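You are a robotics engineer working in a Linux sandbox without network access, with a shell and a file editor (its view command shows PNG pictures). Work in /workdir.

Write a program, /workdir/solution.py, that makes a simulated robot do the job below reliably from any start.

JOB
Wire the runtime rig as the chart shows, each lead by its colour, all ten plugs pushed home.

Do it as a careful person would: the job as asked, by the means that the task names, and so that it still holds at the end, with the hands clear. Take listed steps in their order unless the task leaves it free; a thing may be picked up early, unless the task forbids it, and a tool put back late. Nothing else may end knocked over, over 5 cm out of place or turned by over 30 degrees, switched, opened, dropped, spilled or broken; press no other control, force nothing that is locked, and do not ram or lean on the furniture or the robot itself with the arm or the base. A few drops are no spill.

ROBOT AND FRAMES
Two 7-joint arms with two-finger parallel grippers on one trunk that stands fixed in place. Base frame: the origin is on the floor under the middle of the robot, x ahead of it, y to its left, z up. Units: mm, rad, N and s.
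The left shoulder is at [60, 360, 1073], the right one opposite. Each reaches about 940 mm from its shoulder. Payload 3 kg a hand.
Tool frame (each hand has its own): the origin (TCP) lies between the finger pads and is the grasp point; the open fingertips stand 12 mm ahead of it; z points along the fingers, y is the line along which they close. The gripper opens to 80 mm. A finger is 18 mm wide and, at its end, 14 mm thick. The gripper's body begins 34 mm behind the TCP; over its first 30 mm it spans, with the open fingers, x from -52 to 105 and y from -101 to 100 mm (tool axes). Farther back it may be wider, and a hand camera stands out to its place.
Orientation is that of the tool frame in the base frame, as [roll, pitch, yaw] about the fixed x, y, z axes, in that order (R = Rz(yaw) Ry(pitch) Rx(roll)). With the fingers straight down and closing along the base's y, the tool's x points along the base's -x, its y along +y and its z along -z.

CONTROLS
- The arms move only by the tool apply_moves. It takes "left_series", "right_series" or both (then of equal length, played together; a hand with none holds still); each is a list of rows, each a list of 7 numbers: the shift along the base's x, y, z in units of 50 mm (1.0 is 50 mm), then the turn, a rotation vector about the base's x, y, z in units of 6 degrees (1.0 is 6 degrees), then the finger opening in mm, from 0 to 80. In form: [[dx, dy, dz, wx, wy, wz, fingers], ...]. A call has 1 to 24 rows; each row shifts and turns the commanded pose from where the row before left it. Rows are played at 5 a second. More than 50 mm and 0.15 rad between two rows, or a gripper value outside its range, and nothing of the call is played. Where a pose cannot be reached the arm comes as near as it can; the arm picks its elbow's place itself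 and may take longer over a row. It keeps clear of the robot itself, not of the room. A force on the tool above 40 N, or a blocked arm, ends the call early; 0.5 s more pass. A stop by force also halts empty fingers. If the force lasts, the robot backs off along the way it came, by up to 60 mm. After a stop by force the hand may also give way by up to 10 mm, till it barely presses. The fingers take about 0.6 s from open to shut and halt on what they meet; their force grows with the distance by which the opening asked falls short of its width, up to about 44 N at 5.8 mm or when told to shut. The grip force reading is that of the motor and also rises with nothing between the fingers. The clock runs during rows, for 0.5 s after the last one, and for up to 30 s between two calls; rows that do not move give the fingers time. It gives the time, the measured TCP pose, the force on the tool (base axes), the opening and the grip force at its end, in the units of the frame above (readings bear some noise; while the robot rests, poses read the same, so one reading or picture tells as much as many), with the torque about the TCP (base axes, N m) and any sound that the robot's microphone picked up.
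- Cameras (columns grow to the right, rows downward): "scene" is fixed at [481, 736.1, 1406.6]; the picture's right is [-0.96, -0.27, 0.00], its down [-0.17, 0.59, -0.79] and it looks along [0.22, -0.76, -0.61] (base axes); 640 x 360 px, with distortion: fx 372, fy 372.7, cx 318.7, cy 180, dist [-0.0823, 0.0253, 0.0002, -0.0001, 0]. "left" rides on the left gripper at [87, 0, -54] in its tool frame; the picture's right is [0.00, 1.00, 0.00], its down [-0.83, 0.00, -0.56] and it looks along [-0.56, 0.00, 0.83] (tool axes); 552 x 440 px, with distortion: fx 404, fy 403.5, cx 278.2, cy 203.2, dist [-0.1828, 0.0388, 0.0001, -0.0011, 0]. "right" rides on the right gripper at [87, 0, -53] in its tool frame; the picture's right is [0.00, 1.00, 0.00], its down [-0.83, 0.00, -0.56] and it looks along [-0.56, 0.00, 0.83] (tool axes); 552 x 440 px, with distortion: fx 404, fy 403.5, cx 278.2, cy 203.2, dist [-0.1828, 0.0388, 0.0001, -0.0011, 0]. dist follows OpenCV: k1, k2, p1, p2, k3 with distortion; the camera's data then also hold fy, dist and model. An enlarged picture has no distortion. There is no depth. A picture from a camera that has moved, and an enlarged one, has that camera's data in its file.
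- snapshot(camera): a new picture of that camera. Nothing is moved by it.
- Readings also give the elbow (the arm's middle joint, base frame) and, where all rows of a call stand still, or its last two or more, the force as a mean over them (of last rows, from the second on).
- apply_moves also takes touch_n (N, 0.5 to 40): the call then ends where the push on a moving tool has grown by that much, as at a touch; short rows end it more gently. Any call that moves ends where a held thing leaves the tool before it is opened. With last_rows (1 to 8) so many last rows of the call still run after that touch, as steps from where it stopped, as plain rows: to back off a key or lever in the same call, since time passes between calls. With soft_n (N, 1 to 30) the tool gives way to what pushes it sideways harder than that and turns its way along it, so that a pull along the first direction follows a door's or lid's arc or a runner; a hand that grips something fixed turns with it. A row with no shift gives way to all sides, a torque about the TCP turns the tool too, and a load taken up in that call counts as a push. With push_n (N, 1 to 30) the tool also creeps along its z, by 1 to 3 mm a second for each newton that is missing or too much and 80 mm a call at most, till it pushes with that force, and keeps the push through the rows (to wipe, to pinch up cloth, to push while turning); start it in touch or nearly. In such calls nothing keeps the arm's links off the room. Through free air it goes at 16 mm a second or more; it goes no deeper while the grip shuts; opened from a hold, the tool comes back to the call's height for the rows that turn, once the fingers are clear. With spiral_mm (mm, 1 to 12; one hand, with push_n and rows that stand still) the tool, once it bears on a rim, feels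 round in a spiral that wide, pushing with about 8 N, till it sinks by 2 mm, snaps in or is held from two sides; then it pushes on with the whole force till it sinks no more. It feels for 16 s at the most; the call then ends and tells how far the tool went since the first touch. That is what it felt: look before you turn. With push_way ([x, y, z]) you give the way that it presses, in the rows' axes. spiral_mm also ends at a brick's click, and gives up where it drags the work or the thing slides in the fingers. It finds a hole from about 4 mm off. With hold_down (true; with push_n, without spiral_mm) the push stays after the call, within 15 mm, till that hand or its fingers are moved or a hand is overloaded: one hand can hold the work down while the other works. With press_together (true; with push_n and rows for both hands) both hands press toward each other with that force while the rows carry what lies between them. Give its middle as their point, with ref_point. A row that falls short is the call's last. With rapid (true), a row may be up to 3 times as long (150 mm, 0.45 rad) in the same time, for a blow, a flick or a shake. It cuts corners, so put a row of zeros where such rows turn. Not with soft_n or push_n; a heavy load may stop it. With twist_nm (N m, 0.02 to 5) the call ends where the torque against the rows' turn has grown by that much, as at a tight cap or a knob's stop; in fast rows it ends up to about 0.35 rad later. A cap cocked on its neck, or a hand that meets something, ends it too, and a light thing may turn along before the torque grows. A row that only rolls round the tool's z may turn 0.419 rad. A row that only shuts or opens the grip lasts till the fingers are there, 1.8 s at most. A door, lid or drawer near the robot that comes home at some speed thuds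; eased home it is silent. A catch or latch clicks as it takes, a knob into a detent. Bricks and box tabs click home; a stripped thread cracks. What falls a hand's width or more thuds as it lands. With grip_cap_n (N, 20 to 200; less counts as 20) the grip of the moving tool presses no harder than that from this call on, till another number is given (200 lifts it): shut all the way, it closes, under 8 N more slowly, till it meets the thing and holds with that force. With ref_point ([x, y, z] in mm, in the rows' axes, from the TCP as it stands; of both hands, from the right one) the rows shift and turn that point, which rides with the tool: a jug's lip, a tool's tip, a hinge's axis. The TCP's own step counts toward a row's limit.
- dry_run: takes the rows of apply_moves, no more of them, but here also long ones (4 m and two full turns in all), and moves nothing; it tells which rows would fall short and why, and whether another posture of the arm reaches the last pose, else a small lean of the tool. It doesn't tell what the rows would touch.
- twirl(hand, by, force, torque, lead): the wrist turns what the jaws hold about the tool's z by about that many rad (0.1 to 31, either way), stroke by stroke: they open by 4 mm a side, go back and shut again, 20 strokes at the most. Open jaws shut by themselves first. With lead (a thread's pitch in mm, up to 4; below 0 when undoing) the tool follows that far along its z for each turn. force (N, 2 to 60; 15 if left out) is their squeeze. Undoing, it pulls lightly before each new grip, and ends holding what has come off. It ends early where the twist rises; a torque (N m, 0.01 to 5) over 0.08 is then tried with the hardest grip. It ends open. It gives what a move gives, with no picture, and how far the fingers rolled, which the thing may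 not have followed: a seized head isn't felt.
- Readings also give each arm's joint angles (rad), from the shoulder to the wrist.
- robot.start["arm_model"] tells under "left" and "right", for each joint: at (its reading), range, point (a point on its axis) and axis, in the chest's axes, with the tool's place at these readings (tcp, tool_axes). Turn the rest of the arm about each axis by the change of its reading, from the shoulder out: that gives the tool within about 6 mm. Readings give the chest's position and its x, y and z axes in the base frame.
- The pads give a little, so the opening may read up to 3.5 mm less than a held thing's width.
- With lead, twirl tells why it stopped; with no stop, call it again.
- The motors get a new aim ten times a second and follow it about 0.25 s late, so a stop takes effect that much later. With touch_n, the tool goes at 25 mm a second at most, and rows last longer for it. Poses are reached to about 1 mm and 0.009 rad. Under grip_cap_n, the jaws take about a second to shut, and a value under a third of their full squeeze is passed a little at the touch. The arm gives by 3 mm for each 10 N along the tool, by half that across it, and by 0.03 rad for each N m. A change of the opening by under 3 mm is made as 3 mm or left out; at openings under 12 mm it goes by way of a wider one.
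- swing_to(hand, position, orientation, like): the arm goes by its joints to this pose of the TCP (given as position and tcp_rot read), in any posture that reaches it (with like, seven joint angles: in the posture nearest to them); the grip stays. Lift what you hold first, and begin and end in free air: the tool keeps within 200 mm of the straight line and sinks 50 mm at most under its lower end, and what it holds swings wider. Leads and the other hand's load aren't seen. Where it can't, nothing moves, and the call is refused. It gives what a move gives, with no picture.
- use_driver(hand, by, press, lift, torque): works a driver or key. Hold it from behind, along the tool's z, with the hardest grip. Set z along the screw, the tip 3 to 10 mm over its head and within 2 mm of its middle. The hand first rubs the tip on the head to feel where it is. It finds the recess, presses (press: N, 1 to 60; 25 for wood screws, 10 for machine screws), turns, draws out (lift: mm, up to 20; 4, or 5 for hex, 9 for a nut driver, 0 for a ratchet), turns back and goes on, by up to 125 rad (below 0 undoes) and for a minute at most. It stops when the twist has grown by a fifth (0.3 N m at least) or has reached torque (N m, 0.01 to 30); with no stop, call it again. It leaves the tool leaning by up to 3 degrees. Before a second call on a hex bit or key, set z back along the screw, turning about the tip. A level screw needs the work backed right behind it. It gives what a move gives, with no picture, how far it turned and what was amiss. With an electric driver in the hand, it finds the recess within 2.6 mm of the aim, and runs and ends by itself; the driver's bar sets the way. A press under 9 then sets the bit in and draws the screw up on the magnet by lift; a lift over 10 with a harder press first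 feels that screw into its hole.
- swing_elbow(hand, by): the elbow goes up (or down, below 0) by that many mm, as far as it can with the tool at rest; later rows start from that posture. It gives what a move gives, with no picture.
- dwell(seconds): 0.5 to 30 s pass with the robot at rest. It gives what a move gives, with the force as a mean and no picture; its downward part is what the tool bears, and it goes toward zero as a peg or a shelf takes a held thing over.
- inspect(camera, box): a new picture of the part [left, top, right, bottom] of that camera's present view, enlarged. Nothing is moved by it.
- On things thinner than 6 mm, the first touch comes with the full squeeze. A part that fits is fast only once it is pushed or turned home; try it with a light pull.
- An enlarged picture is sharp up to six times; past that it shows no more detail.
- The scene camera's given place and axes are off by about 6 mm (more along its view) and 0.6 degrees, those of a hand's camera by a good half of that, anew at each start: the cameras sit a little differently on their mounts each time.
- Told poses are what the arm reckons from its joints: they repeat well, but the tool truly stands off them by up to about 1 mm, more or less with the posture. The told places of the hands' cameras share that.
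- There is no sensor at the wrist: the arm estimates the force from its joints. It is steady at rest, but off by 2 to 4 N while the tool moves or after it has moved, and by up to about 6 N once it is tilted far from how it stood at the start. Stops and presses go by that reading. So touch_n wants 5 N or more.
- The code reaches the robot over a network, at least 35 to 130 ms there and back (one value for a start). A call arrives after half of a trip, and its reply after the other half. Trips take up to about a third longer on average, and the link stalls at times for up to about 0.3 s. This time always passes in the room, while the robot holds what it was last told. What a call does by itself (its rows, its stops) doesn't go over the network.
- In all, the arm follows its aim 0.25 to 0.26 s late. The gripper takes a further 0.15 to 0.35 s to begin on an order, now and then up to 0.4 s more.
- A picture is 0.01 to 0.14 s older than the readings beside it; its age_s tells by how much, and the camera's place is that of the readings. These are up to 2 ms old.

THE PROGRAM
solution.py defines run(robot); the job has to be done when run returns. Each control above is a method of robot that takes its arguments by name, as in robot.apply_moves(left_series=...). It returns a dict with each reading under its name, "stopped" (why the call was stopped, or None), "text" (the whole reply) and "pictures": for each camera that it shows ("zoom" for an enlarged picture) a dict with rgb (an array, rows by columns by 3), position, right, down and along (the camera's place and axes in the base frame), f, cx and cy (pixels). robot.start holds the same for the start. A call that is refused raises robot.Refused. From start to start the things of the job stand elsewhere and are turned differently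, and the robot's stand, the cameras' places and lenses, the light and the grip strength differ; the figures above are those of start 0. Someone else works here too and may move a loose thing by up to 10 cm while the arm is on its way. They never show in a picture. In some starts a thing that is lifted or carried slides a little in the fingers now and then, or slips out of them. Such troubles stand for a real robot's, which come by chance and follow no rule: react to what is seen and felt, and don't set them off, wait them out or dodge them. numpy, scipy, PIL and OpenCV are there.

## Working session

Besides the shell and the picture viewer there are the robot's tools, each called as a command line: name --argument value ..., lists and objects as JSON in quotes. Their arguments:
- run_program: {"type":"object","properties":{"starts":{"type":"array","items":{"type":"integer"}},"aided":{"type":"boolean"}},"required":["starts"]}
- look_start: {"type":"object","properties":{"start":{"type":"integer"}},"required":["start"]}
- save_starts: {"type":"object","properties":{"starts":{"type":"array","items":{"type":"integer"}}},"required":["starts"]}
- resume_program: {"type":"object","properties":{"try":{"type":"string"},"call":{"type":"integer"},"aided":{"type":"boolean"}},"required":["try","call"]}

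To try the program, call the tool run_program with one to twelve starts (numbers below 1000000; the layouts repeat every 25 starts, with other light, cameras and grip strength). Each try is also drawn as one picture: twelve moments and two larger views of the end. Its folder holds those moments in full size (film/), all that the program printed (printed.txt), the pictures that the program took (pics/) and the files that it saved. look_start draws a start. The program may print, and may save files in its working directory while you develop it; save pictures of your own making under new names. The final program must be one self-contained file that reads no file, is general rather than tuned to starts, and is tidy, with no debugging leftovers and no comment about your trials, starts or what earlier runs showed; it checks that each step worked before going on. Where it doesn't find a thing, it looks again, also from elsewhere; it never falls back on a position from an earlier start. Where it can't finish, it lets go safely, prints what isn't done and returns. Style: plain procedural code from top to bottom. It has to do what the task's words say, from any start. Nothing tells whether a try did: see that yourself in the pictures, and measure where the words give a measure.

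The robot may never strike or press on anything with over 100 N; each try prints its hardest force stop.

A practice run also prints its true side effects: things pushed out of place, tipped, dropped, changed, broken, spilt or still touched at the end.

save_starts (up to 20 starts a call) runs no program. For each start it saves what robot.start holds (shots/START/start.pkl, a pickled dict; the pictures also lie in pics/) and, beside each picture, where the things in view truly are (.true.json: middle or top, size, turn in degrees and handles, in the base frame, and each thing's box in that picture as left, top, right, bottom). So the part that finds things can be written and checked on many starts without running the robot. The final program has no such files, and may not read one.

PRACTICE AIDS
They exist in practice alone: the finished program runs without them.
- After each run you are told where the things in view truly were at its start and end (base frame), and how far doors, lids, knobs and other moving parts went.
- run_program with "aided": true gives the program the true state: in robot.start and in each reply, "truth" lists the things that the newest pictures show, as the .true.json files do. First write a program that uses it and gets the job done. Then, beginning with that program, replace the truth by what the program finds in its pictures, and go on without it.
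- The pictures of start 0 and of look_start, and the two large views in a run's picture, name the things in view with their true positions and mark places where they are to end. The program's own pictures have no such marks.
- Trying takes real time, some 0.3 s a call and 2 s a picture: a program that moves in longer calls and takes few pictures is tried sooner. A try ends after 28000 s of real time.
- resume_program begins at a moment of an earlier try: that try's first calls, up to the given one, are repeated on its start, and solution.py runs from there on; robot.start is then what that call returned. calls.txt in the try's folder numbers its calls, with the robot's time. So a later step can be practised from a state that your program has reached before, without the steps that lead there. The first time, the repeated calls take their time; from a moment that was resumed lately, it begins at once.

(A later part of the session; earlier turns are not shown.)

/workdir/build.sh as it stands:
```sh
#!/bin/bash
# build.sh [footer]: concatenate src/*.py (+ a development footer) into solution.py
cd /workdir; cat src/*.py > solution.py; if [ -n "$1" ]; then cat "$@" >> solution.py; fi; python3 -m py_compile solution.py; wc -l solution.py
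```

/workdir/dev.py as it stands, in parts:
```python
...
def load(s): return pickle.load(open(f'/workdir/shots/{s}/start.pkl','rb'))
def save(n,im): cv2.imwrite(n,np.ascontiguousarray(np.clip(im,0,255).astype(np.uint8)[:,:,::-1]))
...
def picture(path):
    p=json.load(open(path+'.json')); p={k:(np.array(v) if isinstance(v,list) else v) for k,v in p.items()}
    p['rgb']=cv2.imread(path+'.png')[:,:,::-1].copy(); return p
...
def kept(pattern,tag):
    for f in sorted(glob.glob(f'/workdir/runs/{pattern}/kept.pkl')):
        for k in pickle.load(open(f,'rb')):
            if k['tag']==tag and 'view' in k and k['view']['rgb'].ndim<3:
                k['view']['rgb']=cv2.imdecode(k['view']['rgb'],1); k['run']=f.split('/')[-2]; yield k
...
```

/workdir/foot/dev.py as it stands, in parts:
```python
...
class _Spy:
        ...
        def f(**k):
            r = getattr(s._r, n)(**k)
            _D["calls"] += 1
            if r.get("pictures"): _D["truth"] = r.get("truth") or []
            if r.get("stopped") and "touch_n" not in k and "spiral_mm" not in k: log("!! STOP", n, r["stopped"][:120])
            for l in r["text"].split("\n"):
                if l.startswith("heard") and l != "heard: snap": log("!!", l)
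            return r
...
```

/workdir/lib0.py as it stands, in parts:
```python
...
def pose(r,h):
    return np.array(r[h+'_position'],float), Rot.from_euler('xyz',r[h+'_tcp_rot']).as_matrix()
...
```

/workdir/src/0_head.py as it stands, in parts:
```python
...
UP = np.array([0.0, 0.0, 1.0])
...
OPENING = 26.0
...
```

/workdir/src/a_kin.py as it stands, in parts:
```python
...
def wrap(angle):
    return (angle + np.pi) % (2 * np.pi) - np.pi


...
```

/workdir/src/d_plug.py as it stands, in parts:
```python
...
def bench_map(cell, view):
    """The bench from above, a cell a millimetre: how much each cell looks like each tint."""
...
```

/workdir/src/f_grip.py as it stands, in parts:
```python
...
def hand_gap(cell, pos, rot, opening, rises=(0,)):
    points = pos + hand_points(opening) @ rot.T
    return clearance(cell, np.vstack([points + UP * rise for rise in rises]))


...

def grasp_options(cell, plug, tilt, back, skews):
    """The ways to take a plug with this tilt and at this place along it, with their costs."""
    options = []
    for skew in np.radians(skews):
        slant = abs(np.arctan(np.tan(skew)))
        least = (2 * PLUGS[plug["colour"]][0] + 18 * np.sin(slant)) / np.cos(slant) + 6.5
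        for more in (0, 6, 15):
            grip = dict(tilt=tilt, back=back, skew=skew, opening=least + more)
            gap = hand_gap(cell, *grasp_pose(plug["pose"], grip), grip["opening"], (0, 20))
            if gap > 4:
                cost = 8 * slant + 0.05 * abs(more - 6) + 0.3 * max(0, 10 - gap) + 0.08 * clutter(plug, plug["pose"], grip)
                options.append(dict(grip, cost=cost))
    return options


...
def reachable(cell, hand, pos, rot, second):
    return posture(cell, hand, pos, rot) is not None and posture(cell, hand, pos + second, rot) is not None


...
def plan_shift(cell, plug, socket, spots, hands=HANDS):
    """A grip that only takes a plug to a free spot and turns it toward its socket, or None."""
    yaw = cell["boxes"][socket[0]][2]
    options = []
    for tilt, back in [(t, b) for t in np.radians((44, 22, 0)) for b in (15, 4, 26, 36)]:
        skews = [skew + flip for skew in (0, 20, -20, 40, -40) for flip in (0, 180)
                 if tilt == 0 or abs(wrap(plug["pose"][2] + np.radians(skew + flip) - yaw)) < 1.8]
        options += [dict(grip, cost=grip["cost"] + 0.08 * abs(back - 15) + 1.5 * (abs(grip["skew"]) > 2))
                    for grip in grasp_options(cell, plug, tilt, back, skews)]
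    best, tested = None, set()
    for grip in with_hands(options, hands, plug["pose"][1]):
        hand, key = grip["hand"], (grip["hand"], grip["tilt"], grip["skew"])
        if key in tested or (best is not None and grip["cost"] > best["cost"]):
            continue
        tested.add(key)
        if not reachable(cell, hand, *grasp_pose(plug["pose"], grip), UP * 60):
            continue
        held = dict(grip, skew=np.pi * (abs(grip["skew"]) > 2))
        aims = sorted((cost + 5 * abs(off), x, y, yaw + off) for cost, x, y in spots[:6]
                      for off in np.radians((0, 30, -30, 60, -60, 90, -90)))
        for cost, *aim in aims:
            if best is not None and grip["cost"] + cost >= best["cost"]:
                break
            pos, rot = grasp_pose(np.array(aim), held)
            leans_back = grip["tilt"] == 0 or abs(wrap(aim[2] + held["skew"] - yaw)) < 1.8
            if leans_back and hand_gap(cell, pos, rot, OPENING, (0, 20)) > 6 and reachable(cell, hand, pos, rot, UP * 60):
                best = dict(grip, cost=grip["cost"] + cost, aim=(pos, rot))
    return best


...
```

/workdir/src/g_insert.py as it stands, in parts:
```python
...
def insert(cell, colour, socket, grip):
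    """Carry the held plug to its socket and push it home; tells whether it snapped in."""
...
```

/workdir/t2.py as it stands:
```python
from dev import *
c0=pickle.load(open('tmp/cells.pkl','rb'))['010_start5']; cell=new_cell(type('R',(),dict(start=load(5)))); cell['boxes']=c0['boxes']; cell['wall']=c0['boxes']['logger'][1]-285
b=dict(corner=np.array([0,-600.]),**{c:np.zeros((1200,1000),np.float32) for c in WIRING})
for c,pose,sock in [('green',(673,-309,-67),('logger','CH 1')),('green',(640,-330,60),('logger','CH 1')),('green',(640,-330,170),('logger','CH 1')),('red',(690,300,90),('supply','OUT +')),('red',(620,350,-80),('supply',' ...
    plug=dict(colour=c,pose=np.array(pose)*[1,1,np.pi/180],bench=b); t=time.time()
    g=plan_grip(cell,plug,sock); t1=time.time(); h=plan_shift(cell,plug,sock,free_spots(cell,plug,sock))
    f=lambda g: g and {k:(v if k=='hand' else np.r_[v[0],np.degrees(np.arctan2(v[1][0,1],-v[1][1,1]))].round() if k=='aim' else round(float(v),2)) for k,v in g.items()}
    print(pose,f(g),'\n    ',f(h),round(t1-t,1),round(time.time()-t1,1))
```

```bash
cd /workdir && python3 - <<'EOF'
p='src/f_grip.py'; s=open(p).read()
s=s.replace('''def grasp_options(''','''def leans_back(cell, yaw, tilt):
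    """Whether a hand turned and tilted like this has its wrist on the robot's side of the instruments."""
    return tilt == 0 or abs(wrap(yaw - np.mean([pose[2] for pose in cell["boxes"].values()]))) < 1.6


def grasp_options(''')
s=s.replace('''    for skew in np.radians(skews):
        slant''','''    for skew in np.radians(skews):
        if not leans_back(cell, plug["pose"][2] + skew, tilt):
            continue
        slant''')
s=s.replace('''        skews = [skew + flip for skew in (0, 20, -20, 40, -40) for flip in (0, 180)
                 if tilt == 0 or abs(wrap(plug["pose"][2] + np.radians(skew + flip) - yaw)) < 1.8]
''','''        skews = [skew + flip for skew in (0, 20, -20, 40, -40, 55, -55) for flip in (0, 180)]
''')
s=s.replace('''            leans_back = grip["tilt"] == 0 or abs(wrap(aim[2] + held["skew"] - yaw)) < 1.8
            if leans_back and hand_gap(cell, pos, rot, OPENING, (0, 20)) > 6 and reachable(cell, hand, pos, rot, UP * 60):''','''            if leans_back(cell, aim[2] + held["skew"], grip["tilt"]) and hand_gap(cell, pos, rot, OPENING, (0, 20)) > 6 \\
                    and reachable(cell, hand, pos, rot, UP * 60):''')
open(p,'w').write(s)
EOF
python3 t2.py | cut -c1-150; ./build.sh foot/dev.py
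```

```text
(673, -309, -67) {'tilt': 0.77, 'back': 23.0, 'skew': 0.56, 'opening': 36.72, 'cost': 4.47, 'roll': 0.0, 'hand': 'right'} 
     {'tilt': 0.77, 'back': 36.0, 'skew': 0.35, 'opening': 30.76, 'cost': 5.74, 'hand': 'right', 'aim': array([ 636., -204.,  756.,    0.])} 0.4 0.9
(640, -330, 60) None 
     {'tilt': 0.0, 'back': 15.0, 'skew': 3.14, 'opening': 23.5, 'cost': 2.76, 'hand': 'right', 'aim': array([ 632., -204.,  753., -180.])} 2.3 0.9
(640, -330, 170) None 
     {'tilt': 0.0, 'back': 15.0, 'skew': 3.14, 'opening': 23.5, 'cost': 2.76, 'hand': 'right', 'aim': array([ 632., -204.,  753., -180.])} 0.1 1.1
(690, 300, 90) None 
     {'tilt': 0.77, 'back': 15.0, 'skew': -0.96, 'opening': 59.13, 'cost': 9.85, 'hand': 'left', 'aim': array([650., 249., 756.,   6.])} 0.3 0.7
(620, 350, -80) {'tilt': 0.77, 'back': 23.0, 'skew': 0.56, 'opening': 37.9, 'cost': 4.47, 'roll': 0.0, 'hand': 'left'} 
     {'tilt': 0.38, 'back': 15.0, 'skew': 0.35, 'opening': 31.82, 'cost': 3.83, 'hand': 'left', 'aim': array([625., 246., 756.,   6.])} 0.5 0.9
(620, 0, -140) None 
     {'tilt': 0.0, 'back': 15.0, 'skew': 0.0, 'opening': 24.5, 'cost': 0.19, 'hand': 'right', 'aim': array([606., -13., 753.,   0.])} 0.1 0.9
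(715, 0, 10) {'tilt': 0.77, 'back': 23.0, 'skew': 0.0, 'opening': 24.5, 'cost': 0.0, 'roll': 0.0, 'hand': 'right'} 
     {'tilt': 0.77, 'back': 26.0, 'skew': 0.0, 'opening': 24.5, 'cost': 1.48, 'hand': 'left', 'aim': array([645., -13., 756.,   0.])} 0.5 0.7
1166 solution.py
```

run_program --starts '[5,0,12,7]' --aided true

```text
start 5: the program ran to its end; ended at 1262 s after 644 calls; force stops 20, the hardest at 86 N; side effects: none; picture: runs/013_start5/film.png
truly, at the start (base frame, mm): black lead middle [546.0, 151.0, 743.0]; black plug middle [649.0, 163.0, 746.0], turned -102.0 degrees; black plug middle [636.0, 99.0, 746.0], turned -102.0 degrees; red lead middle [540.0, 340.0, 743.0]; red plug middle [644.0, 333.0, 746.0], turned -113.0 degrees; red plug middle [619.0, 272.0, 746.0], turned -113.0 degrees; yellow lead middle [522.0, 0.0, 743.0]; yellow plug middle [606.0, 56.0, 746.0], turned -75.0 degrees; yellow plug middle [622.0, -8.0, 746.0], turned -75.0 degrees; green lead middle [577.0, -222.0, 743.0]; green plug middle [678.0, -240.0, 746.0], turned -119.0 degrees; green plug middle [645.0, -298.0, 746.0], turned -119.0 degrees; white lead middle [546.0, -131.0, 743.0]; white plug middle [632.0, -76.0, 746.0], turned -76.0 degrees; white plug middle [648.0, -140.0, 746.0], turned -76.0 degrees; runtime logger middle [800.0, -232.0, 795.0], turned -90.0 degrees
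truly, at the end (base frame, mm): black lead middle [584.0, 339.0, 756.0]; black plug middle [636.0, 320.0, 752.0], turned -159.0 degrees; black plug middle [640.0, 235.0, 781.0], turned -117.0 degrees; red lead middle [585.0, 340.0, 767.0]; red plug middle [668.0, 349.0, 782.0], turned -111.0 degrees; red plug middle [663.0, 283.0, 782.0], turned -116.0 degrees; yellow lead middle [612.0, -6.0, 755.0]; yellow plug middle [675.0, 56.0, 746.0], turned -76.0 degrees; yellow plug middle [725.0, -12.0, 782.0], turned -90.0 degrees; green lead middle [637.0, -141.0, 773.0]; green plug middle [727.0, -66.0, 782.0], turned -90.0 degrees; green plug middle [726.0, -206.0, 782.0], turned -89.0 degrees; white lead middle [642.0, -189.0, 758.0]; white plug middle [727.0, -120.0, 782.0], turned -90.0 degrees; white plug middle [727.0, -261.0, 782.0], turned -90.0 degrees; bench supply middle [769.0, 341.0, 795.0], turned -111.0 degrees
Not done: the black lead is not plugged into OUT - on the supply.
Not done: the yellow lead is not plugged into LED OUT on the driver.

start 0: the program ran to its end; ended at 740 s after 511 calls; force stops 1, the hardest at 41 N; side effects: none; picture: runs/013_start0/film.png
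truly, at the start (base frame, mm): black lead middle [557.0, 136.0, 744.0]; black plug middle [651.0, 181.0, 746.0], turned -81.0 degrees; black plug middle [658.0, 117.0, 746.0], turned -85.0 degrees; red lead middle [594.0, 327.0, 743.0]; red plug middle [697.0, 339.0, 746.0], turned -102.0 degrees; red plug middle [684.0, 274.0, 746.0], turned -102.0 degrees; yellow lead middle [613.0, 72.0, 743.0]; yellow plug middle [711.0, 52.0, 746.0], turned -120.0 degrees; yellow plug middle [678.0, -5.0, 746.0], turned -122.0 degrees; green lead middle [512.0, -197.0, 742.0]; green plug middle [614.0, -189.0, 746.0], turned -105.0 degrees; green plug middle [597.0, -253.0, 746.0], turned -105.0 degrees; white lead middle [591.0, -142.0, 743.0]; white plug middle [672.0, -93.0, 746.0], turned -67.0 degrees; white plug middle [698.0, -154.0, 746.0], turned -67.0 degrees; bench supply middle [850.0, 304.0, 795.0], turned -79.0 degrees
truly, at the end (base frame, mm): black lead middle [685.0, 202.0, 759.0]; black plug middle [749.0, 313.0, 782.0], turned -79.0 degrees; black plug middle [778.0, 114.0, 782.0], turned -91.0 degrees; red lead middle [649.0, 155.0, 755.0]; red plug middle [634.0, 265.0, 746.0], turned -25.0 degrees; red plug middle [779.0, 168.0, 782.0], turned -90.0 degrees; yellow lead middle [681.0, 25.0, 764.0]; yellow plug middle [775.0, 60.0, 782.0], turned -90.0 degrees; yellow plug middle [773.0, -11.0, 782.0], turned -89.0 degrees; green lead middle [685.0, -140.0, 769.0]; green plug middle [776.0, -65.0, 782.0], turned -89.0 degrees; green plug middle [777.0, -215.0, 782.0], turned -90.0 degrees; white lead middle [688.0, -186.0, 767.0]; white plug middle [777.0, -119.0, 782.0], turned -89.0 degrees; white plug middle [778.0, -271.0, 782.0], turned -90.0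 degrees; runtime logger middle [851.0, -243.0, 795.0], turned -90.0 degrees
Not done: the red lead is not plugged into OUT + on the supply.

start 12: the program ran to its end; ended at 728 s after 399 calls; force stops 0; side effects: none; picture: runs/013_start12/film.png
truly, at the start (base frame, mm): black lead middle [557.0, -6.0, 746.0]; black plug middle [618.0, 73.0, 746.0], turned -54.0 degrees; black plug middle [654.0, 34.0, 747.0], turned -56.0 degrees; red lead middle [562.0, 182.0, 743.0]; red plug middle [635.0, 256.0, 746.0], turned -63.0 degrees; red plug middle [665.0, 197.0, 746.0], turned -63.0 degrees; yellow lead middle [555.0, -26.0, 743.0]; yellow plug middle [658.0, -32.0, 746.0], turned -109.0 degrees; yellow plug middle [629.0, -91.0, 746.0], turned -112.0 degrees; green lead middle [524.0, -275.0, 743.0]; green plug middle [624.0, -298.0, 746.0], turned -122.0 degrees; green plug middle [588.0, -354.0, 746.0], turned -122.0 degrees; white lead middle [521.0, -165.0, 743.0]; white plug middle [621.0, -141.0, 746.0], turned -95.0 degrees; white plug middle [615.0, -207.0, 746.0], turned -95.0 degrees; runtime logger middle [800.0, -332.0, 795.0], turned -90.0 degrees
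truly, at the end (base frame, mm): black lead middle [642.0, 116.0, 767.0]; black plug middle [721.0, 219.0, 782.0], turned -91.0 degrees; black plug middle [728.0, 17.0, 782.0], turned -90.0 degrees; red lead middle [608.0, 118.0, 754.0]; red plug middle [636.0, 249.0, 746.0], turned -26.0 degrees; red plug middle [727.0, 71.0, 782.0], turned -90.0 degrees; yellow lead middle [631.0, -75.0, 767.0]; yellow plug middle [725.0, -37.0, 783.0], turned -89.0 degrees; yellow plug middle [725.0, -113.0, 782.0], turned -90.0 degrees; green lead middle [634.0, -239.0, 769.0]; green plug middle [727.0, -167.0, 782.0], turned -89.0 degrees; green plug middle [726.0, -304.0, 782.0], turned -91.0 degrees; white lead middle [648.0, -259.0, 773.0]; white plug middle [727.0, -221.0, 782.0], turned -90.0 degrees; white plug middle [727.0, -360.0, 782.0], turned -91.0 degrees; runtime logger middle [800.0, -332.0, 795.0], turned -90.0 degrees
Not done: the red lead is not plugged into OUT + on the supply.

start 7: the program ran to its end; ended at 24 s after 12 calls; force stops 0; side effects: none; picture: runs/013_start7/film.png
truly, at the start (base frame, mm): black lead middle [581.0, 145.0, 744.0]; black plug middle [669.0, 200.0, 746.0], turned -77.0 degrees; black plug middle [684.0, 135.0, 746.0], turned -76.0 degrees; red lead middle [593.0, 332.0, 743.0]; red plug middle [697.0, 341.0, 746.0], turned -103.0 degrees; red plug middle [681.0, 277.0, 746.0], turned -103.0 degrees; yellow lead middle [570.0, 80.0, 744.0]; yellow plug middle [669.0, 60.0, 746.0], turned -120.0 degrees; yellow plug middle [635.0, 3.0, 746.0], turned -121.0 degrees; green lead middle [524.0, -246.0, 742.0]; green plug middle [602.0, -178.0, 746.0], turned -68.0 degrees; green plug middle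 [627.0, -240.0, 746.0], turned -68.0 degrees; white lead middle [607.0, -89.0, 743.0]; white plug middle [707.0, -66.0, 746.0], turned -96.0 degrees; white plug middle [700.0, -132.0, 746.0], turned -96.0 degrees
truly, at the end (base frame, mm): black lead middle [581.0, 145.0, 744.0]; black plug middle [669.0, 200.0, 746.0], turned -77.0 degrees; black plug middle [684.0, 135.0, 746.0], turned -76.0 degrees; red lead middle [593.0, 332.0, 743.0]; red plug middle [697.0, 341.0, 746.0], turned -103.0 degrees; red plug middle [681.0, 277.0, 746.0], turned -103.0 degrees; yellow lead middle [570.0, 80.0, 744.0]; yellow plug middle [669.0, 60.0, 746.0], turned -120.0 degrees; yellow plug middle [635.0, 3.0, 746.0], turned -121.0 degrees; green lead middle [524.0, -246.0, 742.0]; green plug middle [602.0, -178.0, 746.0], turned -68.0 degrees; green plug middle [627.0, -240.0, 746.0], turned -68.0 degrees; white lead middle [607.0, -89.0, 743.0]; white plug middle [707.0, -66.0, 746.0], turned -96.0 degrees; white plug middle [700.0, -132.0, 746.0], turned -96.0 degrees; runtime logger middle [850.0, -232.0, 795.0], turned -90.0 degrees
Nothing is wired: the instruments were not found.
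```

```bash
cd /workdir; cat runs/013_start7/log.txt | cut -c1-250; echo; grep -v "push " runs/013_start5/log.txt | cut -c1-230 | head -90
```

```text
[2] faces {'supply': (0.87), 'driver': (0.91)}
[4] faces {'sphere': (0.58), 'logger': (0.92)}
[6] faces {'sphere': (0.51)}
[8] faces {'sphere': (0.57)}
[10] faces {'sphere': (0.52)}
[12] faces {'sphere': (0.52)}

[2] faces {'supply': (0.91), 'driver': (0.89)}
[4] faces {'sphere': (0.8), 'logger': (0.94)}
[14] calibrated 35 0.31 {'supply': ([730.8, 284.7,  6. ]), 'driver': ([727.5, 114.3,  0.6]), 'sphere': ([740.6, -66.9,  0. ]), 'logger': ([ 741. , -232. ,  0.1])}
[14] -- checkpoint
[16] seek red 303 [[617.6, 272.5, -22.6, 89.6], [642.9, 333.7, -22.5, 87.5]] true [[643, 333, 746, -23, 0], [618, 272, 746, -23, 0]]
[16] plan red ('driver', 'IN +') [[617.6, 272.5, -22.6, 89.6]] {'tilt': 0.77, 'back': 23.0, 'skew': 0.0, 'opening': 18.5, 'cost': 1.23, 'roll': 0.0, 'hand': 'left'}
[16] plan red ('supply', 'OUT +') [[642.9, 333.7, -22.5, 87.5]] {'tilt': 0.77, 'back': 23.0, 'skew': 0.0, 'opening': 18.5, 'cost': 1.11, 'roll': 0.0, 'hand': 'left'}
[19] close [[615.6, 272.5, -22.5, 92.6]] true [[643, 333, 746, -23, 0], [618, 272, 746, -23, 0]]
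[19] replan {'tilt': 0.77, 'back': 20.0, 'skew': 0.0, 'opening': 18.5, 'cost': 4.35, 'roll': 0.0, 'hand': 'left'}
[22] down [-0.4 -0.2 0. ] [0.3, 0.5, 1.0] False
[24] shut 10.8 [0.3, 0.7, 1.1] 0.2
[29] shoulder [ 20.9 -0.9 -10.1] [21.1 -0.8 -6.7] true [([ 22.5, -0. , -10. , -0.3,  0. ])]
[29] socket ('driver', 'IN +') [727. 167.5 782. ] [727.4 113.3  0.6] [([727., 114.,  0.])] force [2.0, 0.9, -1.0]
[44] PLUGGED red ('driver', 'IN +') 94.5
[44] -- checkpoint
[46] seek red 334 [[644.2, 321.7, 45.0, 89.4]] true [[644, 322, 746, 45, 0], [714, 168, 782, 1, 0]]
[46] plan red ('supply', 'OUT +') [[644.2, 321.7, 45.0, 89.4]] {'tilt': 0.77, 'back': 23.0, 'skew': 0.0, 'opening': 24.5, 'cost': 1.5, 'roll': 0.0, 'hand': 'left'}
[49] close [[642.9, 320.2, 45.9, 64.3]] true [[644, 322, 746, 45, 0], [714, 168, 782, 1, 0]]
[49] replan {'tilt': 0.77, 'back': 20.0, 'skew': 0.0, 'opening': 18.5, 'cost': 3.12, 'roll': 0.0, 'hand': 'left'}
[52] down [ 0.4 -0.1 -0.1] [1.4, 1.1, 2.6] False
[54] shut 11.2 [1.5, 0.7, 2.5] 0.1
[59] shoulder [ 21.1 -0.5 -10. ] [21.2 -0.5 -6.7] true [([22.5, 0.4, -9.7, -0.1, 0. ])]
[59] socket ('supply', 'OUT +') [733.7 255.9 782. ] [730.8 283.9  6.2] [([730.5, 284.1,  6. ])] force [0.9, -0.4, -0.5]
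[75] PLUGGED red ('supply', 'OUT +') 130.4
[75] -- checkpoint
[77] seek black 132 [[647.5, 164.1, -11.6, 78.1], [633.8, 99.4, -12.1, 76.4]] true [[648, 163, 746, -12, 0], [635, 99, 746, -12, 0]]
[77] plan black ('driver', 'IN -') [[633.8, 99.4, -12.1, 76.4]] {'tilt': 0.77, 'back': 23.0, 'skew': 0.0, 'opening': 18.5, 'cost': 2.66, 'roll': 0.0, 'hand': 'left'}
[77] plan black ('supply', 'OUT -') [[647.5, 164.1, -11.6, 78.1]] {'tilt': 0.77, 'back': 23.0, 'skew': 0.0, 'opening': 18.5, 'cost': 4.74, 'roll': 0.0, 'hand': 'left'}
[80] close [[632.3, 99.1, -11.6, 87.5]] true [[648, 163, 746, -12, 0], [635, 99, 746, -12, 0]]
[80] replan {'tilt': 0.77, 'back': 26.0, 'skew': 0.0, 'opening': 18.5, 'cost': 5.21, 'roll': 0.0, 'hand': 'left'}
[83] down [-0.4 0.4 0. ] [0.2, 0.8, 2.0] False
[85] shut 10.8 [0.2, 1.0, 2.1] 0.2
[90] shoulder [ 26.4 -0.7 -10.1] [26.3 -0.6 -6. ] true [([ 27.9,  0.2, -10.3,  0.5,  0. ])]
[90] socket ('driver', 'IN -') [726.9 113.6 782. ] [727.1 113.5  0.4] [([727., 114.,  0.])] force [1.3, -0.6, 0.0]
[107] PLUGGED black ('driver', 'IN -') 169.7
[107] -- checkpoint
[109] seek black 164 [[675.7, 184.9, 14.9, 74.1]] true [[675, 185, 746, 15, 0], [716, 113, 782, 1, 0]]
[109] plan black ('supply', 'OUT -') [[675.7, 184.9, 14.9, 74.1]] {'tilt': 0.56, 'back': 26.0, 'skew': 0.0, 'opening': 18.5, 'cost': 8.77, 'roll': 0.0, 'hand': 'left'}
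[112] close [[673.8, 183.6, 15.6, 70.2]] true [[675, 185, 746, 15, 0], [716, 113, 782, 1, 0]]
[112] replan {'tilt': 0.56, 'back': 20.0, 'skew': -0.17, 'opening': 21.86, 'cost': 9.76, 'roll': 0.0, 'hand': 'left'}
[117] MISS
[117] -- checkpoint
[119] seek black 185 [[675.5, 184.6, 15.1, 64.2]] true [[675, 185, 746, 15, 0], [716, 113, 782, 1, 0]]
[119] plan black ('supply', 'OUT -') [[675.5, 184.6, 15.1, 64.2]] {'tilt': 0.77, 'back': 26.0, 'skew': -0.17, 'opening': 21.86, 'cost': 8.64, 'roll': 0.0, 'hand': 'left'}
[122] close [[673.3, 183.5, 15.3, 81.8]] true [[675, 185, 746, 15, 0], [716, 113, 782, 1, 0]]
[122] replan {'tilt': 0.77, 'back': 26.0, 'skew': -0.17, 'opening': 21.86, 'cost': 8.88, 'roll': 0.0, 'hand': 'left'}
[125] down [ 0.1 -0.7 3.1] [1.7, -0.4, 8.4] False
[127] shut 5.5 [1.7, -0.7, 11.1] 4.1
[129] MISS
[129] -- checkpoint
[131] seek black 185 [[686.5, 183.7, 10.1, 73.4]] true [[686, 183, 746, 10, 0], [716, 113, 782, 1, 0]]
[131] plan black ('supply', 'OUT -') [[686.5, 183.7, 10.1, 73.4]] {'tilt': 0.66, 'back': 26.0, 'skew': -0.35, 'opening': 40.82, 'cost': 14.76, 'roll': 0.0, 'hand': 'left'}
[131] SHIFT [[686.5, 183.7, 10.1, 73.4]] {'tilt': 0.38, 'back': 36.0, 'skew': 0.0, 'opening': 18.5, 'cost': 13.33, 'hand': 'left', 'aim': [600.0, 279.0, 756.0]}
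[134] close [] true [[686, 183, 746, 10, 0], [716, 113, 782, 1, 0]]
[134] MISS
[134] -- checkpoint
[136] seek black 184 [[686.0, 183.5, 9.9, 64.5]] true [[686, 183, 746, 10, 0], [716, 113, 782, 1, 0]]
[136] plan black ('supply', 'OUT -') [[686.0, 183.5, 9.9, 64.5]] {'tilt': 0.66, 'back': 26.0, 'skew': -0.35, 'opening': 40.82, 'cost': 14.71, 'roll': 0.0, 'hand': 'left'}
[139] close [[683.6, 182.4, 10.8, 57.4]] true [[686, 183, 746, 10, 0], [716, 113, 782, 1, 0]]
[139] replan {'tilt': 0.56, 'back': 26.0, 'skew': -0.35, 'opening': 25.82, 'cost': 12.17, 'roll': 0.0, 'hand': 'left'}
[143] down [-0.2 -0.1 -0.1] [0.7, 0.0, 1.5] False
[145] shut 11.0 [-0.4, -1.4, 1.1] 0.2
[150] shoulder [ 29.9 -0.3 -10.1] [ 29.5 -0.3 -12.9] true [([ 31.1,  1.2, -13.6,  3. , -13. ])]
[150] socket ('supply', 'OUT -') None [731. 284.9  6.2] [] force [1.7, -1.2, 0.8]
[154] MISS
[154] -- checkpoint
[156] seek black 183 [] true [[661, 311, 757, -5, 2], [649, 204, 782, -43, 1]]
[158] BOX SEARCH supply 0.6974703073501587 [730.6 313.2 -0. ] []
[158] seek black 273 [] true [[661, 311, 757, -5, 2], [649, 204, 782, -43, 1]]
[160] seek black 93 [] true [[661, 311, 757, -5, 2], [649, 204, 782, -43, 1]]
[162] seek black 183 [] true [[661, 311, 757, -5, 2], [649, 204, 782, -43, 1]]
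[164] BOX SEARCH supply 0.4272308051586151 [817.9 122.1 -0. ] []
[164] seek black 183 [[659.5, 315.9, -2.3, 55.2]] true [[661, 311, 757, -5, 2], [649, 204, 782, -43, 1]]
[164] plan black ('supply', 'OUT -') [[659.5, 315.9, -2.3, 55.2]] {'tilt': 0.77, 'back': 23.0, 'skew': 0.0, 'opening': 18.5, 'cost': 7.84, 'roll': 0.0, 'hand': 'left'}
[167] close [[658.3, 309.6, -3.8, 57.0]] true [[661, 311, 757, -5, 2], [649, 204, 782, -43, 1]]
[167] replan {'tilt': 0.77, 'back': 26.0, 'skew': 0.0, 'opening': 18.5, 'cost': 9.18, 'roll': 0.0, 'hand': 'left'}
[170] down [ 1. -1.5 2.5] [2.7, -1.4, 8.0] False
[172] shut 11.0 [2.4, -3.3, 7.4] 2.7
[177] shoulder [ 33.  -1.3 -12.6] [32.2 -1.1 -3.1] true [([34.3, -0.8, -6.5, -1.7, 1. ])]
[177] socket ('supply', 'OUT -') None [750.3 284.2  2.5] [([729.1, 312.4, -3. ])] force [-0.7, 0.9, 0.3]
[181] MISS
[181] -- checkpoint
[183] seek yellow 25 [[606.9, 57.2, 14.7, 89.5], [624.0, -6.8, 14.8, 87.3]] true [[608, 57, 746, 15, 0], [624, -7, 746, 15, 0]]
[183] plan yellow ('sphere', 'LED') [[624.0, -6.8, 14.8, 87.3]] {'tilt': 0.77, 'back': 23.0, 'skew': 0.0, 'opening': 18.5, 'cost': 1.1, 'roll': 0.0, 'hand': 'right'}
[183] plan yellow ('driver', 'LED OUT') [[606.9, 57.2, 14.7, 89.5]] {'tilt': 0.77, 'back': 23.0, 'skew': 0.0, 'opening': 18.5, 'cost': 1.48, 'roll': 0.0, 'hand': 'left'}
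[187] close [[623.2, -8.0, 14.8, 93.9]] true [[608, 57, 746, 15, 0], [624, -7, 746, 15, 0]]
[187] replan {'tilt': 0.77, 'back': 26.0, 'skew': 0.0, 'opening': 24.5, 'cost': 1.41, 'roll': 0.0, 'hand': 'right'}
[190] down [-0. -0.1 0. ] [0.7, -0.8, 1.5] False
[192] shut 10.8 [0.5, -0.8, 1.3] 0.2
[197] shoulder [ 25.6 -0.3 -10.1] [25.6 -0.3 -8.8] true [([ 27.4,  0.7, -10.8,  0.6,  0. ])]
```

View /workdir/runs/013_start5/film.png

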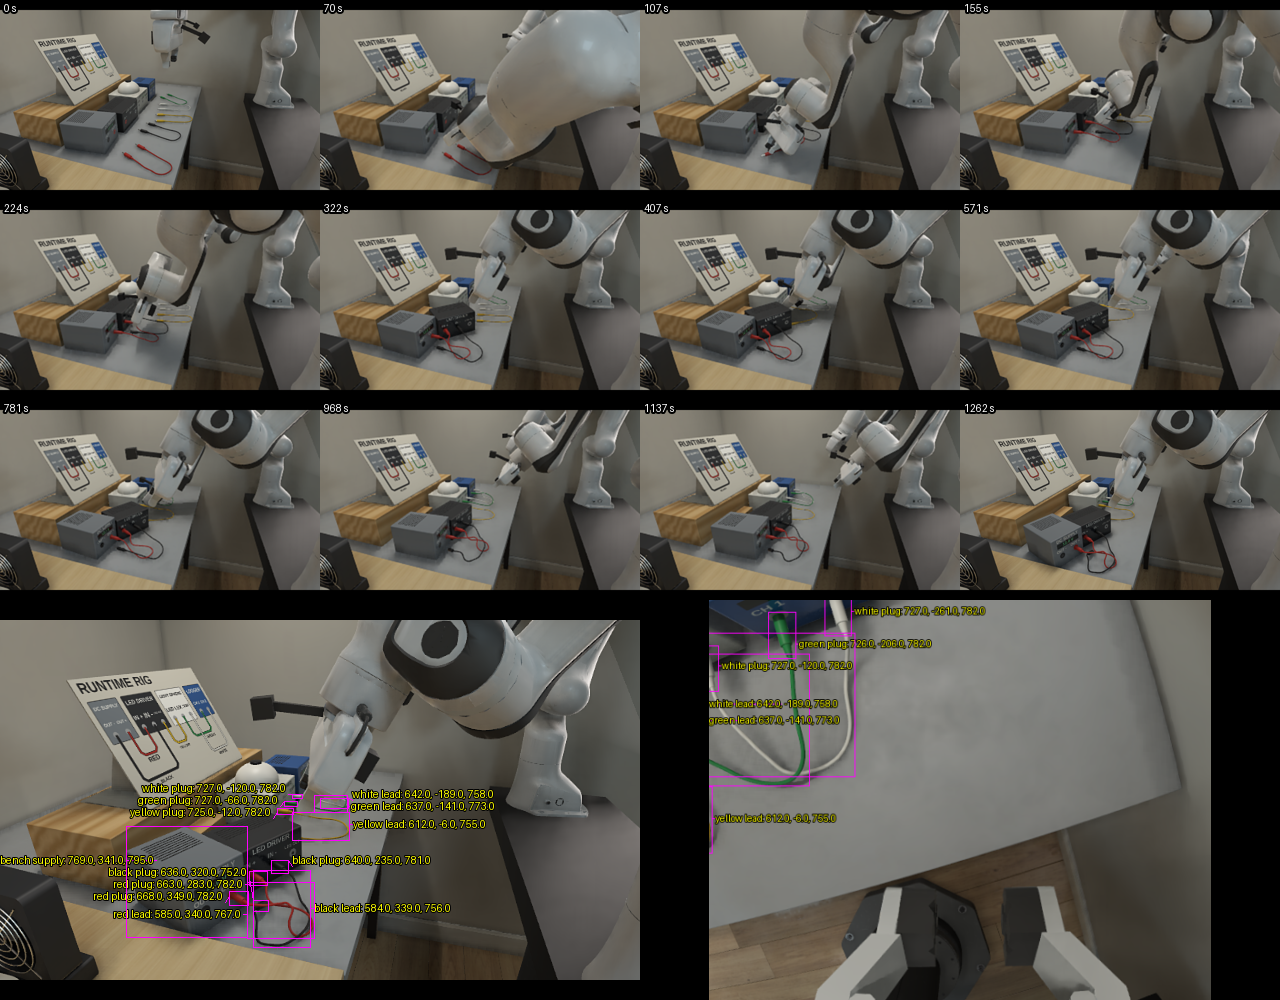

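```bash
cd /workdir && cat > km.py <<'EOF'
# km.py RUN COLS SCALE call[:tag] ... -> montage of kept views in tmp/a.png
import sys; from dev import *
run,cols,scale=sys.argv[1],int(sys.argv[2]),float(sys.argv[3]); ims=[]
K=pickle.load(open(f'/workdir/runs/{run}/kept.pkl','rb'))
for a in sys.argv[4:]:
    c,_,tag=a.partition(':')
    for k in K:
        if (c=='' or abs(k['call']-int(c))<=(1 if tag else 0)) and (not tag or k['tag']==tag):
            im=cv2.resize(cv2.imdecode(k['view']['rgb'],1),(int(552*scale),int(440*scale)),interpolation=cv2.INTER_AREA)
            cv2.putText(im,f"{k['call']} {k['tag']}",(4,14),0,.5,(255,255,0),1); ims.append(im)
while len(ims)%cols: ims.append(ims[0]*0)
save('/workdir/tmp/a.png',np.vstack([np.hstack(ims[i:i+cols]) for i in range(0,len(ims),cols)]))
EOF
python3 km.py 013_start5 3 0.9 77 109 112 139 150:socket 156
```

```text
(no output)
```

View /workdir/tmp/a.png

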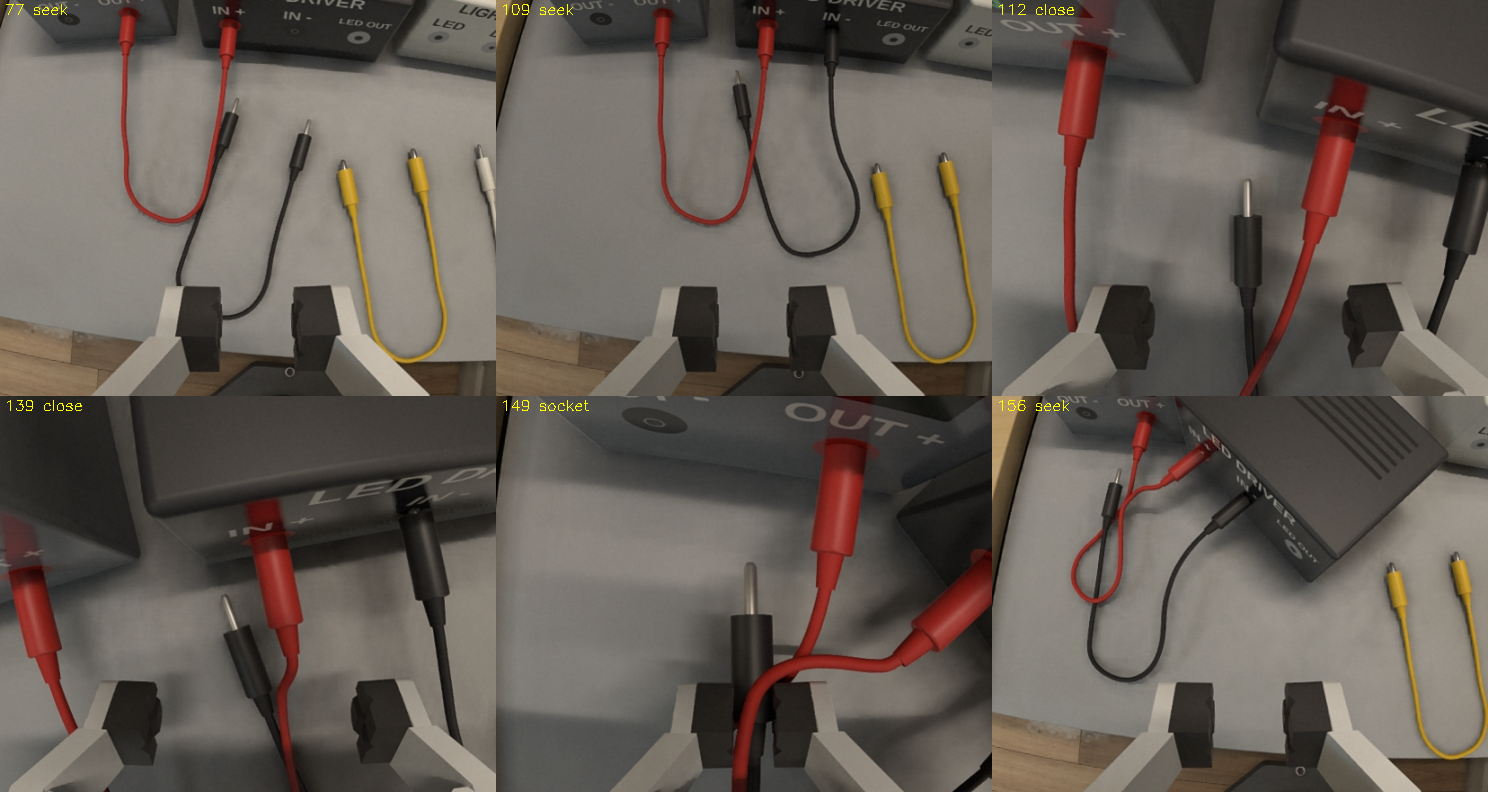

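```bash
cd /workdir && for s in 0 12; do grep -v "push " runs/013_start$s/log.txt | grep -E "red|MISS|!!|travel|NO SNAP|LOST|spiral" | cut -c1-170 | head -14; echo; done; grep -E "!!|NO SNAP|LOST|spiral" runs/013_start0/log.txt | cut -c1-200; python3 - <<'EOF'
import sys; sys.path.insert(0,'/workdir')
from dev import *
ims=[]
for r in ('013_start0','013_start12'):
    k=[k for k in kept(r,'close') if k['colour']=='red'][1]; b=bench_map(k['cell'],k['view'])
    ims+= [k['view']['rgb'],cv2.resize(np.dstack([b['red'],b['shadow'],b['unknown']])*255,(552,440))]
ims+=[picture(f[:-4])['rgb'] for f in sorted(glob.glob('/workdir/runs/013_start7/pics/*right.png'))[1:3]]
save('/workdir/tmp/a.png',np.vstack([np.hstack(ims[:3]),np.hstack(ims[3:])]))
EOF
```

```text
[16] seek red 307 [[683.2, 274.7, -11.6, 83.1], [696.5, 339.3, -11.6, 82.4]] true [[696, 339, 746, -12, 0], [683, 274, 746, -12, 0]]
[16] plan red ('driver', 'IN +') [[683.2, 274.7, -11.6, 83.1]] {'tilt': 0.77, 'back': 23.0, 'skew': 0.0, 'opening': 18.5, 'cost': 1.23, 'roll': 0.0, 'hand': 'left'}
[16] plan red ('supply', 'OUT +') [[696.5, 339.3, -11.6, 82.4]] {'tilt': 0.77, 'back': 23.0, 'skew': 0.0, 'opening': 18.5, 'cost': 1.15, 'roll': 0.0, 'hand': 'left'}
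[55] PLUGGED red ('driver', 'IN +') 103.1
[57] seek red 339 [[697.7, 331.5, 50.2, 87.4]] true [[697, 332, 746, 50, 0], [777, 171, 782, 0, 0]]
[57] plan red ('supply', 'OUT +') [[697.7, 331.5, 50.2, 87.4]] {'tilt': 0.77, 'back': 23.0, 'skew': 0.0, 'opening': 18.5, 'cost': 1.44, 'roll': 0.0, 'hand': 'left'}
[60] MISS
[62] seek red 331 [[697.9, 331.5, 49.9, 81.9]] true [[697, 332, 746, 50, 0], [777, 171, 782, 0, 0]]
[62] plan red ('supply', 'OUT +') [[697.9, 331.5, 49.9, 81.9]] {'tilt': 0.77, 'back': 23.0, 'skew': 0.0, 'opening': 18.5, 'cost': 1.29, 'roll': 0.0, 'hand': 'left'}
[65] MISS
[67] seek red 331 [[698.2, 331.7, 49.9, 76.0]] true [[697, 332, 746, 50, 0], [777, 171, 782, 0, 0]]
[67] plan red ('supply', 'OUT +') [[698.2, 331.7, 49.9, 76.0]] {'tilt': 0.77, 'back': 23.0, 'skew': 0.0, 'opening': 18.5, 'cost': 1.3, 'roll': 0.0, 'hand': 'left'}
[70] MISS
[72] seek red 332 [[697.7, 331.7, 50.2, 68.3]] true [[697, 332, 746, 50, 0], [777, 171, 782, 0, 0]]

[16] seek red 225 [[634.1, 255.2, 26.4, 86.8], [663.7, 195.9, 26.4, 85.3]] true [[634, 256, 746, 27, 0], [664, 197, 746, 27, 0]]
[16] plan red ('driver', 'IN +') [[663.7, 195.9, 26.4, 85.3]] {'tilt': 0.77, 'back': 23.0, 'skew': 0.0, 'opening': 18.5, 'cost': 1.74, 'roll': 0.0, 'hand': 'left'}
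[16] plan red ('supply', 'OUT +') [[634.1, 255.2, 26.4, 86.8]] {'tilt': 0.77, 'back': 23.0, 'skew': 0.0, 'opening': 18.5, 'cost': 1.25, 'roll': 0.0, 'hand': 'left'}
[44] PLUGGED red ('driver', 'IN +') 95.8
[46] seek red 255 [[635.1, 249.5, 58.6, 90.4]] true [[635, 251, 746, 59, 0], [726, 72, 782, 1, 0]]
[46] plan red ('supply', 'OUT +') [[635.1, 249.5, 58.6, 90.4]] {'tilt': 0.77, 'back': 23.0, 'skew': 0.0, 'opening': 18.5, 'cost': 1.51, 'roll': 0.0, 'hand': 'left'}
[49] MISS
[51] seek red 249 [[635.2, 249.5, 58.4, 84.4]] true [[635, 251, 746, 59, 0], [726, 72, 782, 1, 0]]
[51] plan red ('supply', 'OUT +') [[635.2, 249.5, 58.4, 84.4]] {'tilt': 0.77, 'back': 23.0, 'skew': 0.0, 'opening': 18.5, 'cost': 1.4, 'roll': 0.0, 'hand': 'left'}
[54] MISS
[56] seek red 250 [[635.1, 249.4, 58.5, 78.5]] true [[635, 251, 746, 59, 0], [726, 72, 782, 1, 0]]
[56] plan red ('supply', 'OUT +') [[635.1, 249.4, 58.5, 78.5]] {'tilt': 0.77, 'back': 23.0, 'skew': 0.0, 'opening': 18.5, 'cost': 1.42, 'roll': 0.0, 'hand': 'left'}
[59] MISS
[61] seek red 249 [[635.5, 249.5, 58.5, 72.1]] true [[635, 251, 746, 59, 0], [726, 72, 782, 1, 0]]

[239] NO SNAP
[268] NO SNAP
[289] !! STOP apply_moves stopped in row 1 (right hand): the force on the tool passed its limit at 41 N (the readings are from after the stop); th
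[289] NO SNAP
```

View /workdir/tmp/a.png

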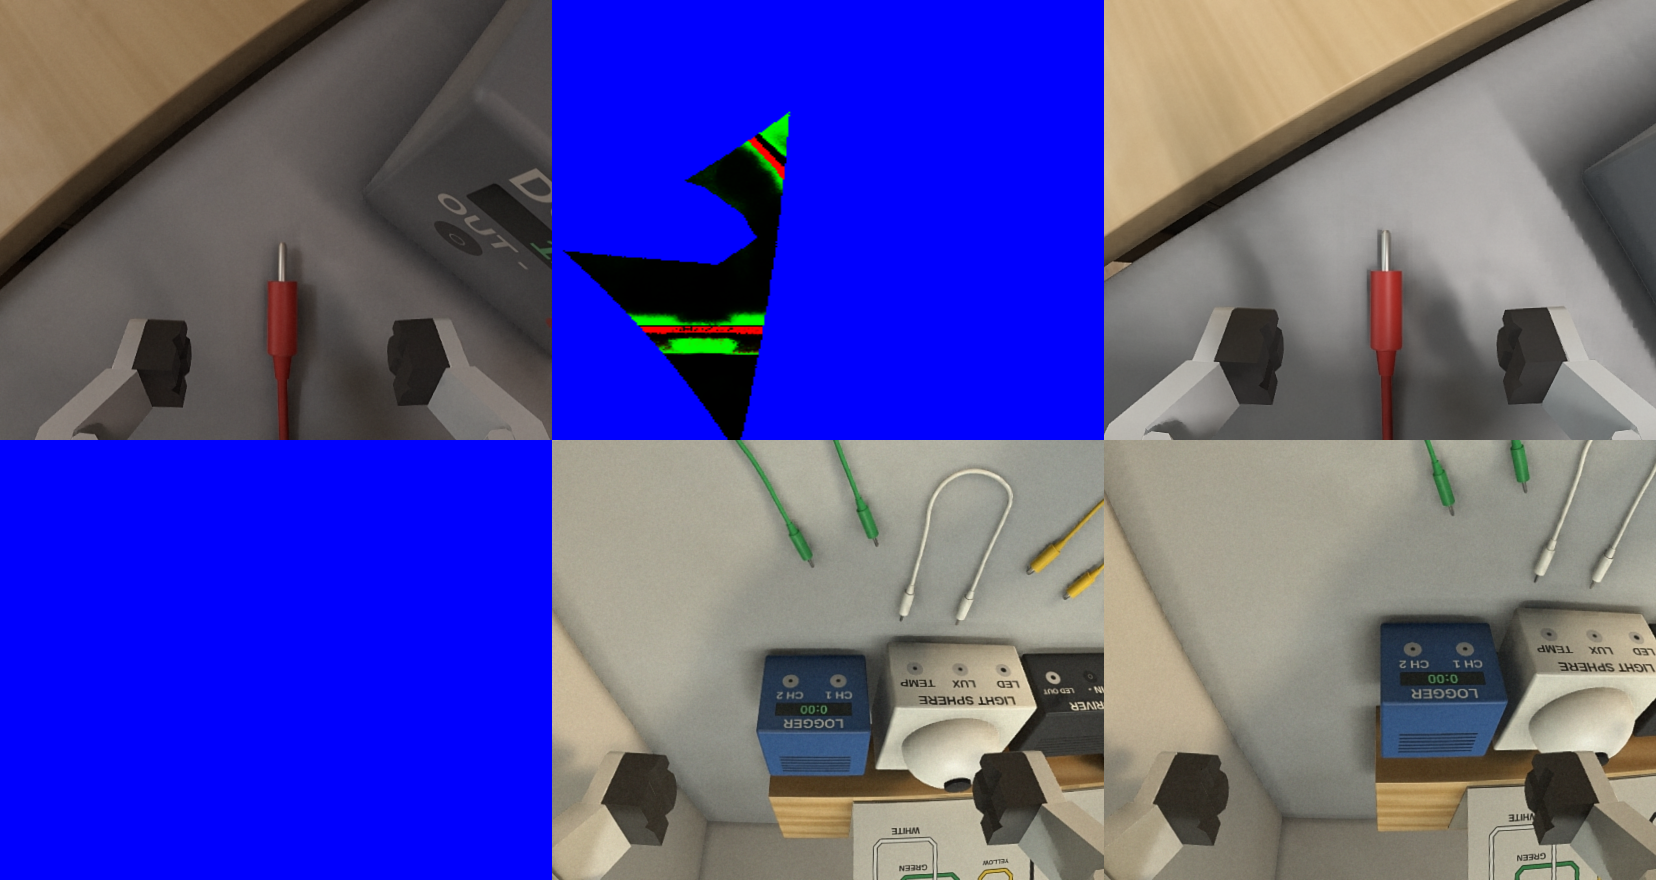

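```bash
cd /workdir && awk -F'[][]' '$2>=212 && $2<=335' runs/013_start0/log.txt | cut -c1-175 | awk 'NR<=34 || /shoulder|socket|PLUG|SNAP|close/'
```

```text
[212] shut 9.6 [0.2, -0.6, 2.3] 0.0
[217] shoulder [ 21.8 -0.7 -10.4] [21.9 -0.6 -9. ] true [([ 23.8, -0.6, -10.6,  0. ,  0. ])]
[217] socket ('logger', 'CH 2') [ 760.8 -260.7 782. ] [ 764.8 -233.1  -8.2] [([ 765.6, -232.6,  -8. ])] force [-0.4, -0.2, 1.1]
[220]   push -2.6 F 0.3 [-0.2 0.7 0.4] [-14.5  1.8  1. ] False False
[221]   push -0.4 F 1.4 [-1.3 0.5 0.4] [-12.3  1.4  0.6] False False
[222]   push 1.4 F 2.9 [-2.9 0.3 0.7] [-10.5  1.5  0.1] False False
[223]   push 2.1 F 5.8 [-5.8 0.1 1.3] [-9.8 1.4 0.2] False False
[224]   push 2.9 F 7.7 [-7.7 0.3 2.4] [-9.  1.2 0.2] False False
[225]   push 5.6 F 6.5 [-6.6 -0.4 0.3] [-6.3 1.  0.3] False False
[226]   push 6.2 F 10.2 [-10.4 -0.7  2.2] [-5.7 0.8 0.3] False False
[227]   push 6.7 F 15.4 [-15.7 -0.7  2.7] [-5.2 1.  0. ] False False
[228]   push 8.7 F 13.3 [-13.5 -0.7  1.2] [-3.3 0.3 -0.5] False False
[229]   push 10.8 F 13.4 [-13.7 -0.8  0.5] [-1.3 -0.7 -0.3] False False
[230]   push 12.5 F 13.6 [-14.  -2.1 -0.1] [ 0.4 -1.1 -0.5] False False
[231]   push 16.3 F 9.2 [-9.5 -1.6 0.4] [ 4.2 -1.4 -0.4] False False
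[232]   push 18.6 F 8.9 [-9.1 -0.5 -0.2] [ 6.4 -1.8 -0.3] False False
[233]   push 20.3 F 9.3 [-9.5 -0.6 0.2] [ 8.1 -2.1 -0.2] False False
[234]   push 22.0 F 10.6 [-10.9 -1.4 -0.1] [ 9.8 -2.4 -0.2] False False
[235]   push 24.8 F 9.1 [-9.3 -0.6 -1.8] [12.6 -2.6 -0.2] False False
[236]   push 27.2 F 9.0 [-9.3 -1.2 -1.9] [15. -2.9 0. ] False False
[237]   push 29.2 F 10.1 [-10.3 -1.  -0.7] [16.9 -3.3 -0.3] False False
[238]   push 31.0 F 10.0 [-10.2 -0.8  0. ] [18.7 -3.6 -0.1] False False
[239]   push 32.2 F 12.1 [-12.4 -1.  -0.7] [19.8 -4.2 -0.2] False False
[239] NO SNAP
[243] shoulder [ 21.6 -0.3 -10.4] [ 21.6 -0.3 -10.1] true [([ 23.4,  0. , -10.9,  0.2, -1. ])]
[243] socket ('logger', 'CH 2') [ 779.4 -263.5 782. ] [ 782.3 -235.8  -6.4] [([ 783.3, -235.7,  -6. ])] force [0.9, 0.1, 0.1]
[246]   push -1.6 F 0.1 [-0.2 -0.6 -0.3] [-13.6  1.1  0.7] False False
[247]   push -0.1 F 0.5 [-0.5 -0.3 0.9] [-12.  1.6  0.5] False False
[248]   push 1.6 F 2.4 [-2.3 0.8 1.1] [-10.3  1.5  0.9] False False
[249]   push 2.4 F 5.6 [-5.5 1.  0.5] [-9.5 1.3 0.9] False False
[250]   push 3.5 F 8.4 [-8.3 1.8 0.2] [-8.4 1.1 0.6] False False
[251]   push 6.1 F 6.4 [-6.2 1.8 -0.1] [-5.8 1.1 0.9] False False
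[252]   push 6.4 F 9.7 [-9.6 1.7 0.6] [-5.5 1.  0.9] False False
[253]   push 9.3 F 8.9 [-8.9 0.5 0.3] [-2.7 0.1 0.4] False False
[268] NO SNAP
[272] shoulder [ 12.4 -0.2 -10.4] [13.1 0.1 -4.9] true [([14.1, 0.4, -9.6, 0.5, -3. ])]
[272] socket ('logger', 'CH 2') [ 785.6 -269.1 782. ] [ 786.6 -241.3  -1.9] [([ 787. , -240.9,  -2. ])] force [1.4, 0.1, -0.6]
[289] NO SNAP
[299] close [[686.8, -101.5, 63.3, 85.3]] true [[686, -100, 746, 64, 0], [749, -269, 746, -1, 0]]
[314] close [[747.3, -268.0, -3.4, 77.0]] true [[689, -103, 746, 54, 0], [749, -269, 746, -4, 0]]
[324] shoulder [ 23.1 -1. -10.7] [23.1 -1. -9.8] true [([ 24.6, -0.6, -11.1, -0.5,  0. ])]
[324] socket ('logger', 'CH 2') [ 789.8 -271.5 782. ] [ 789.9 -243.7  -0.4] [([ 790., -243.,  0.])] force [-0.7, 0.3, 1.0]
```

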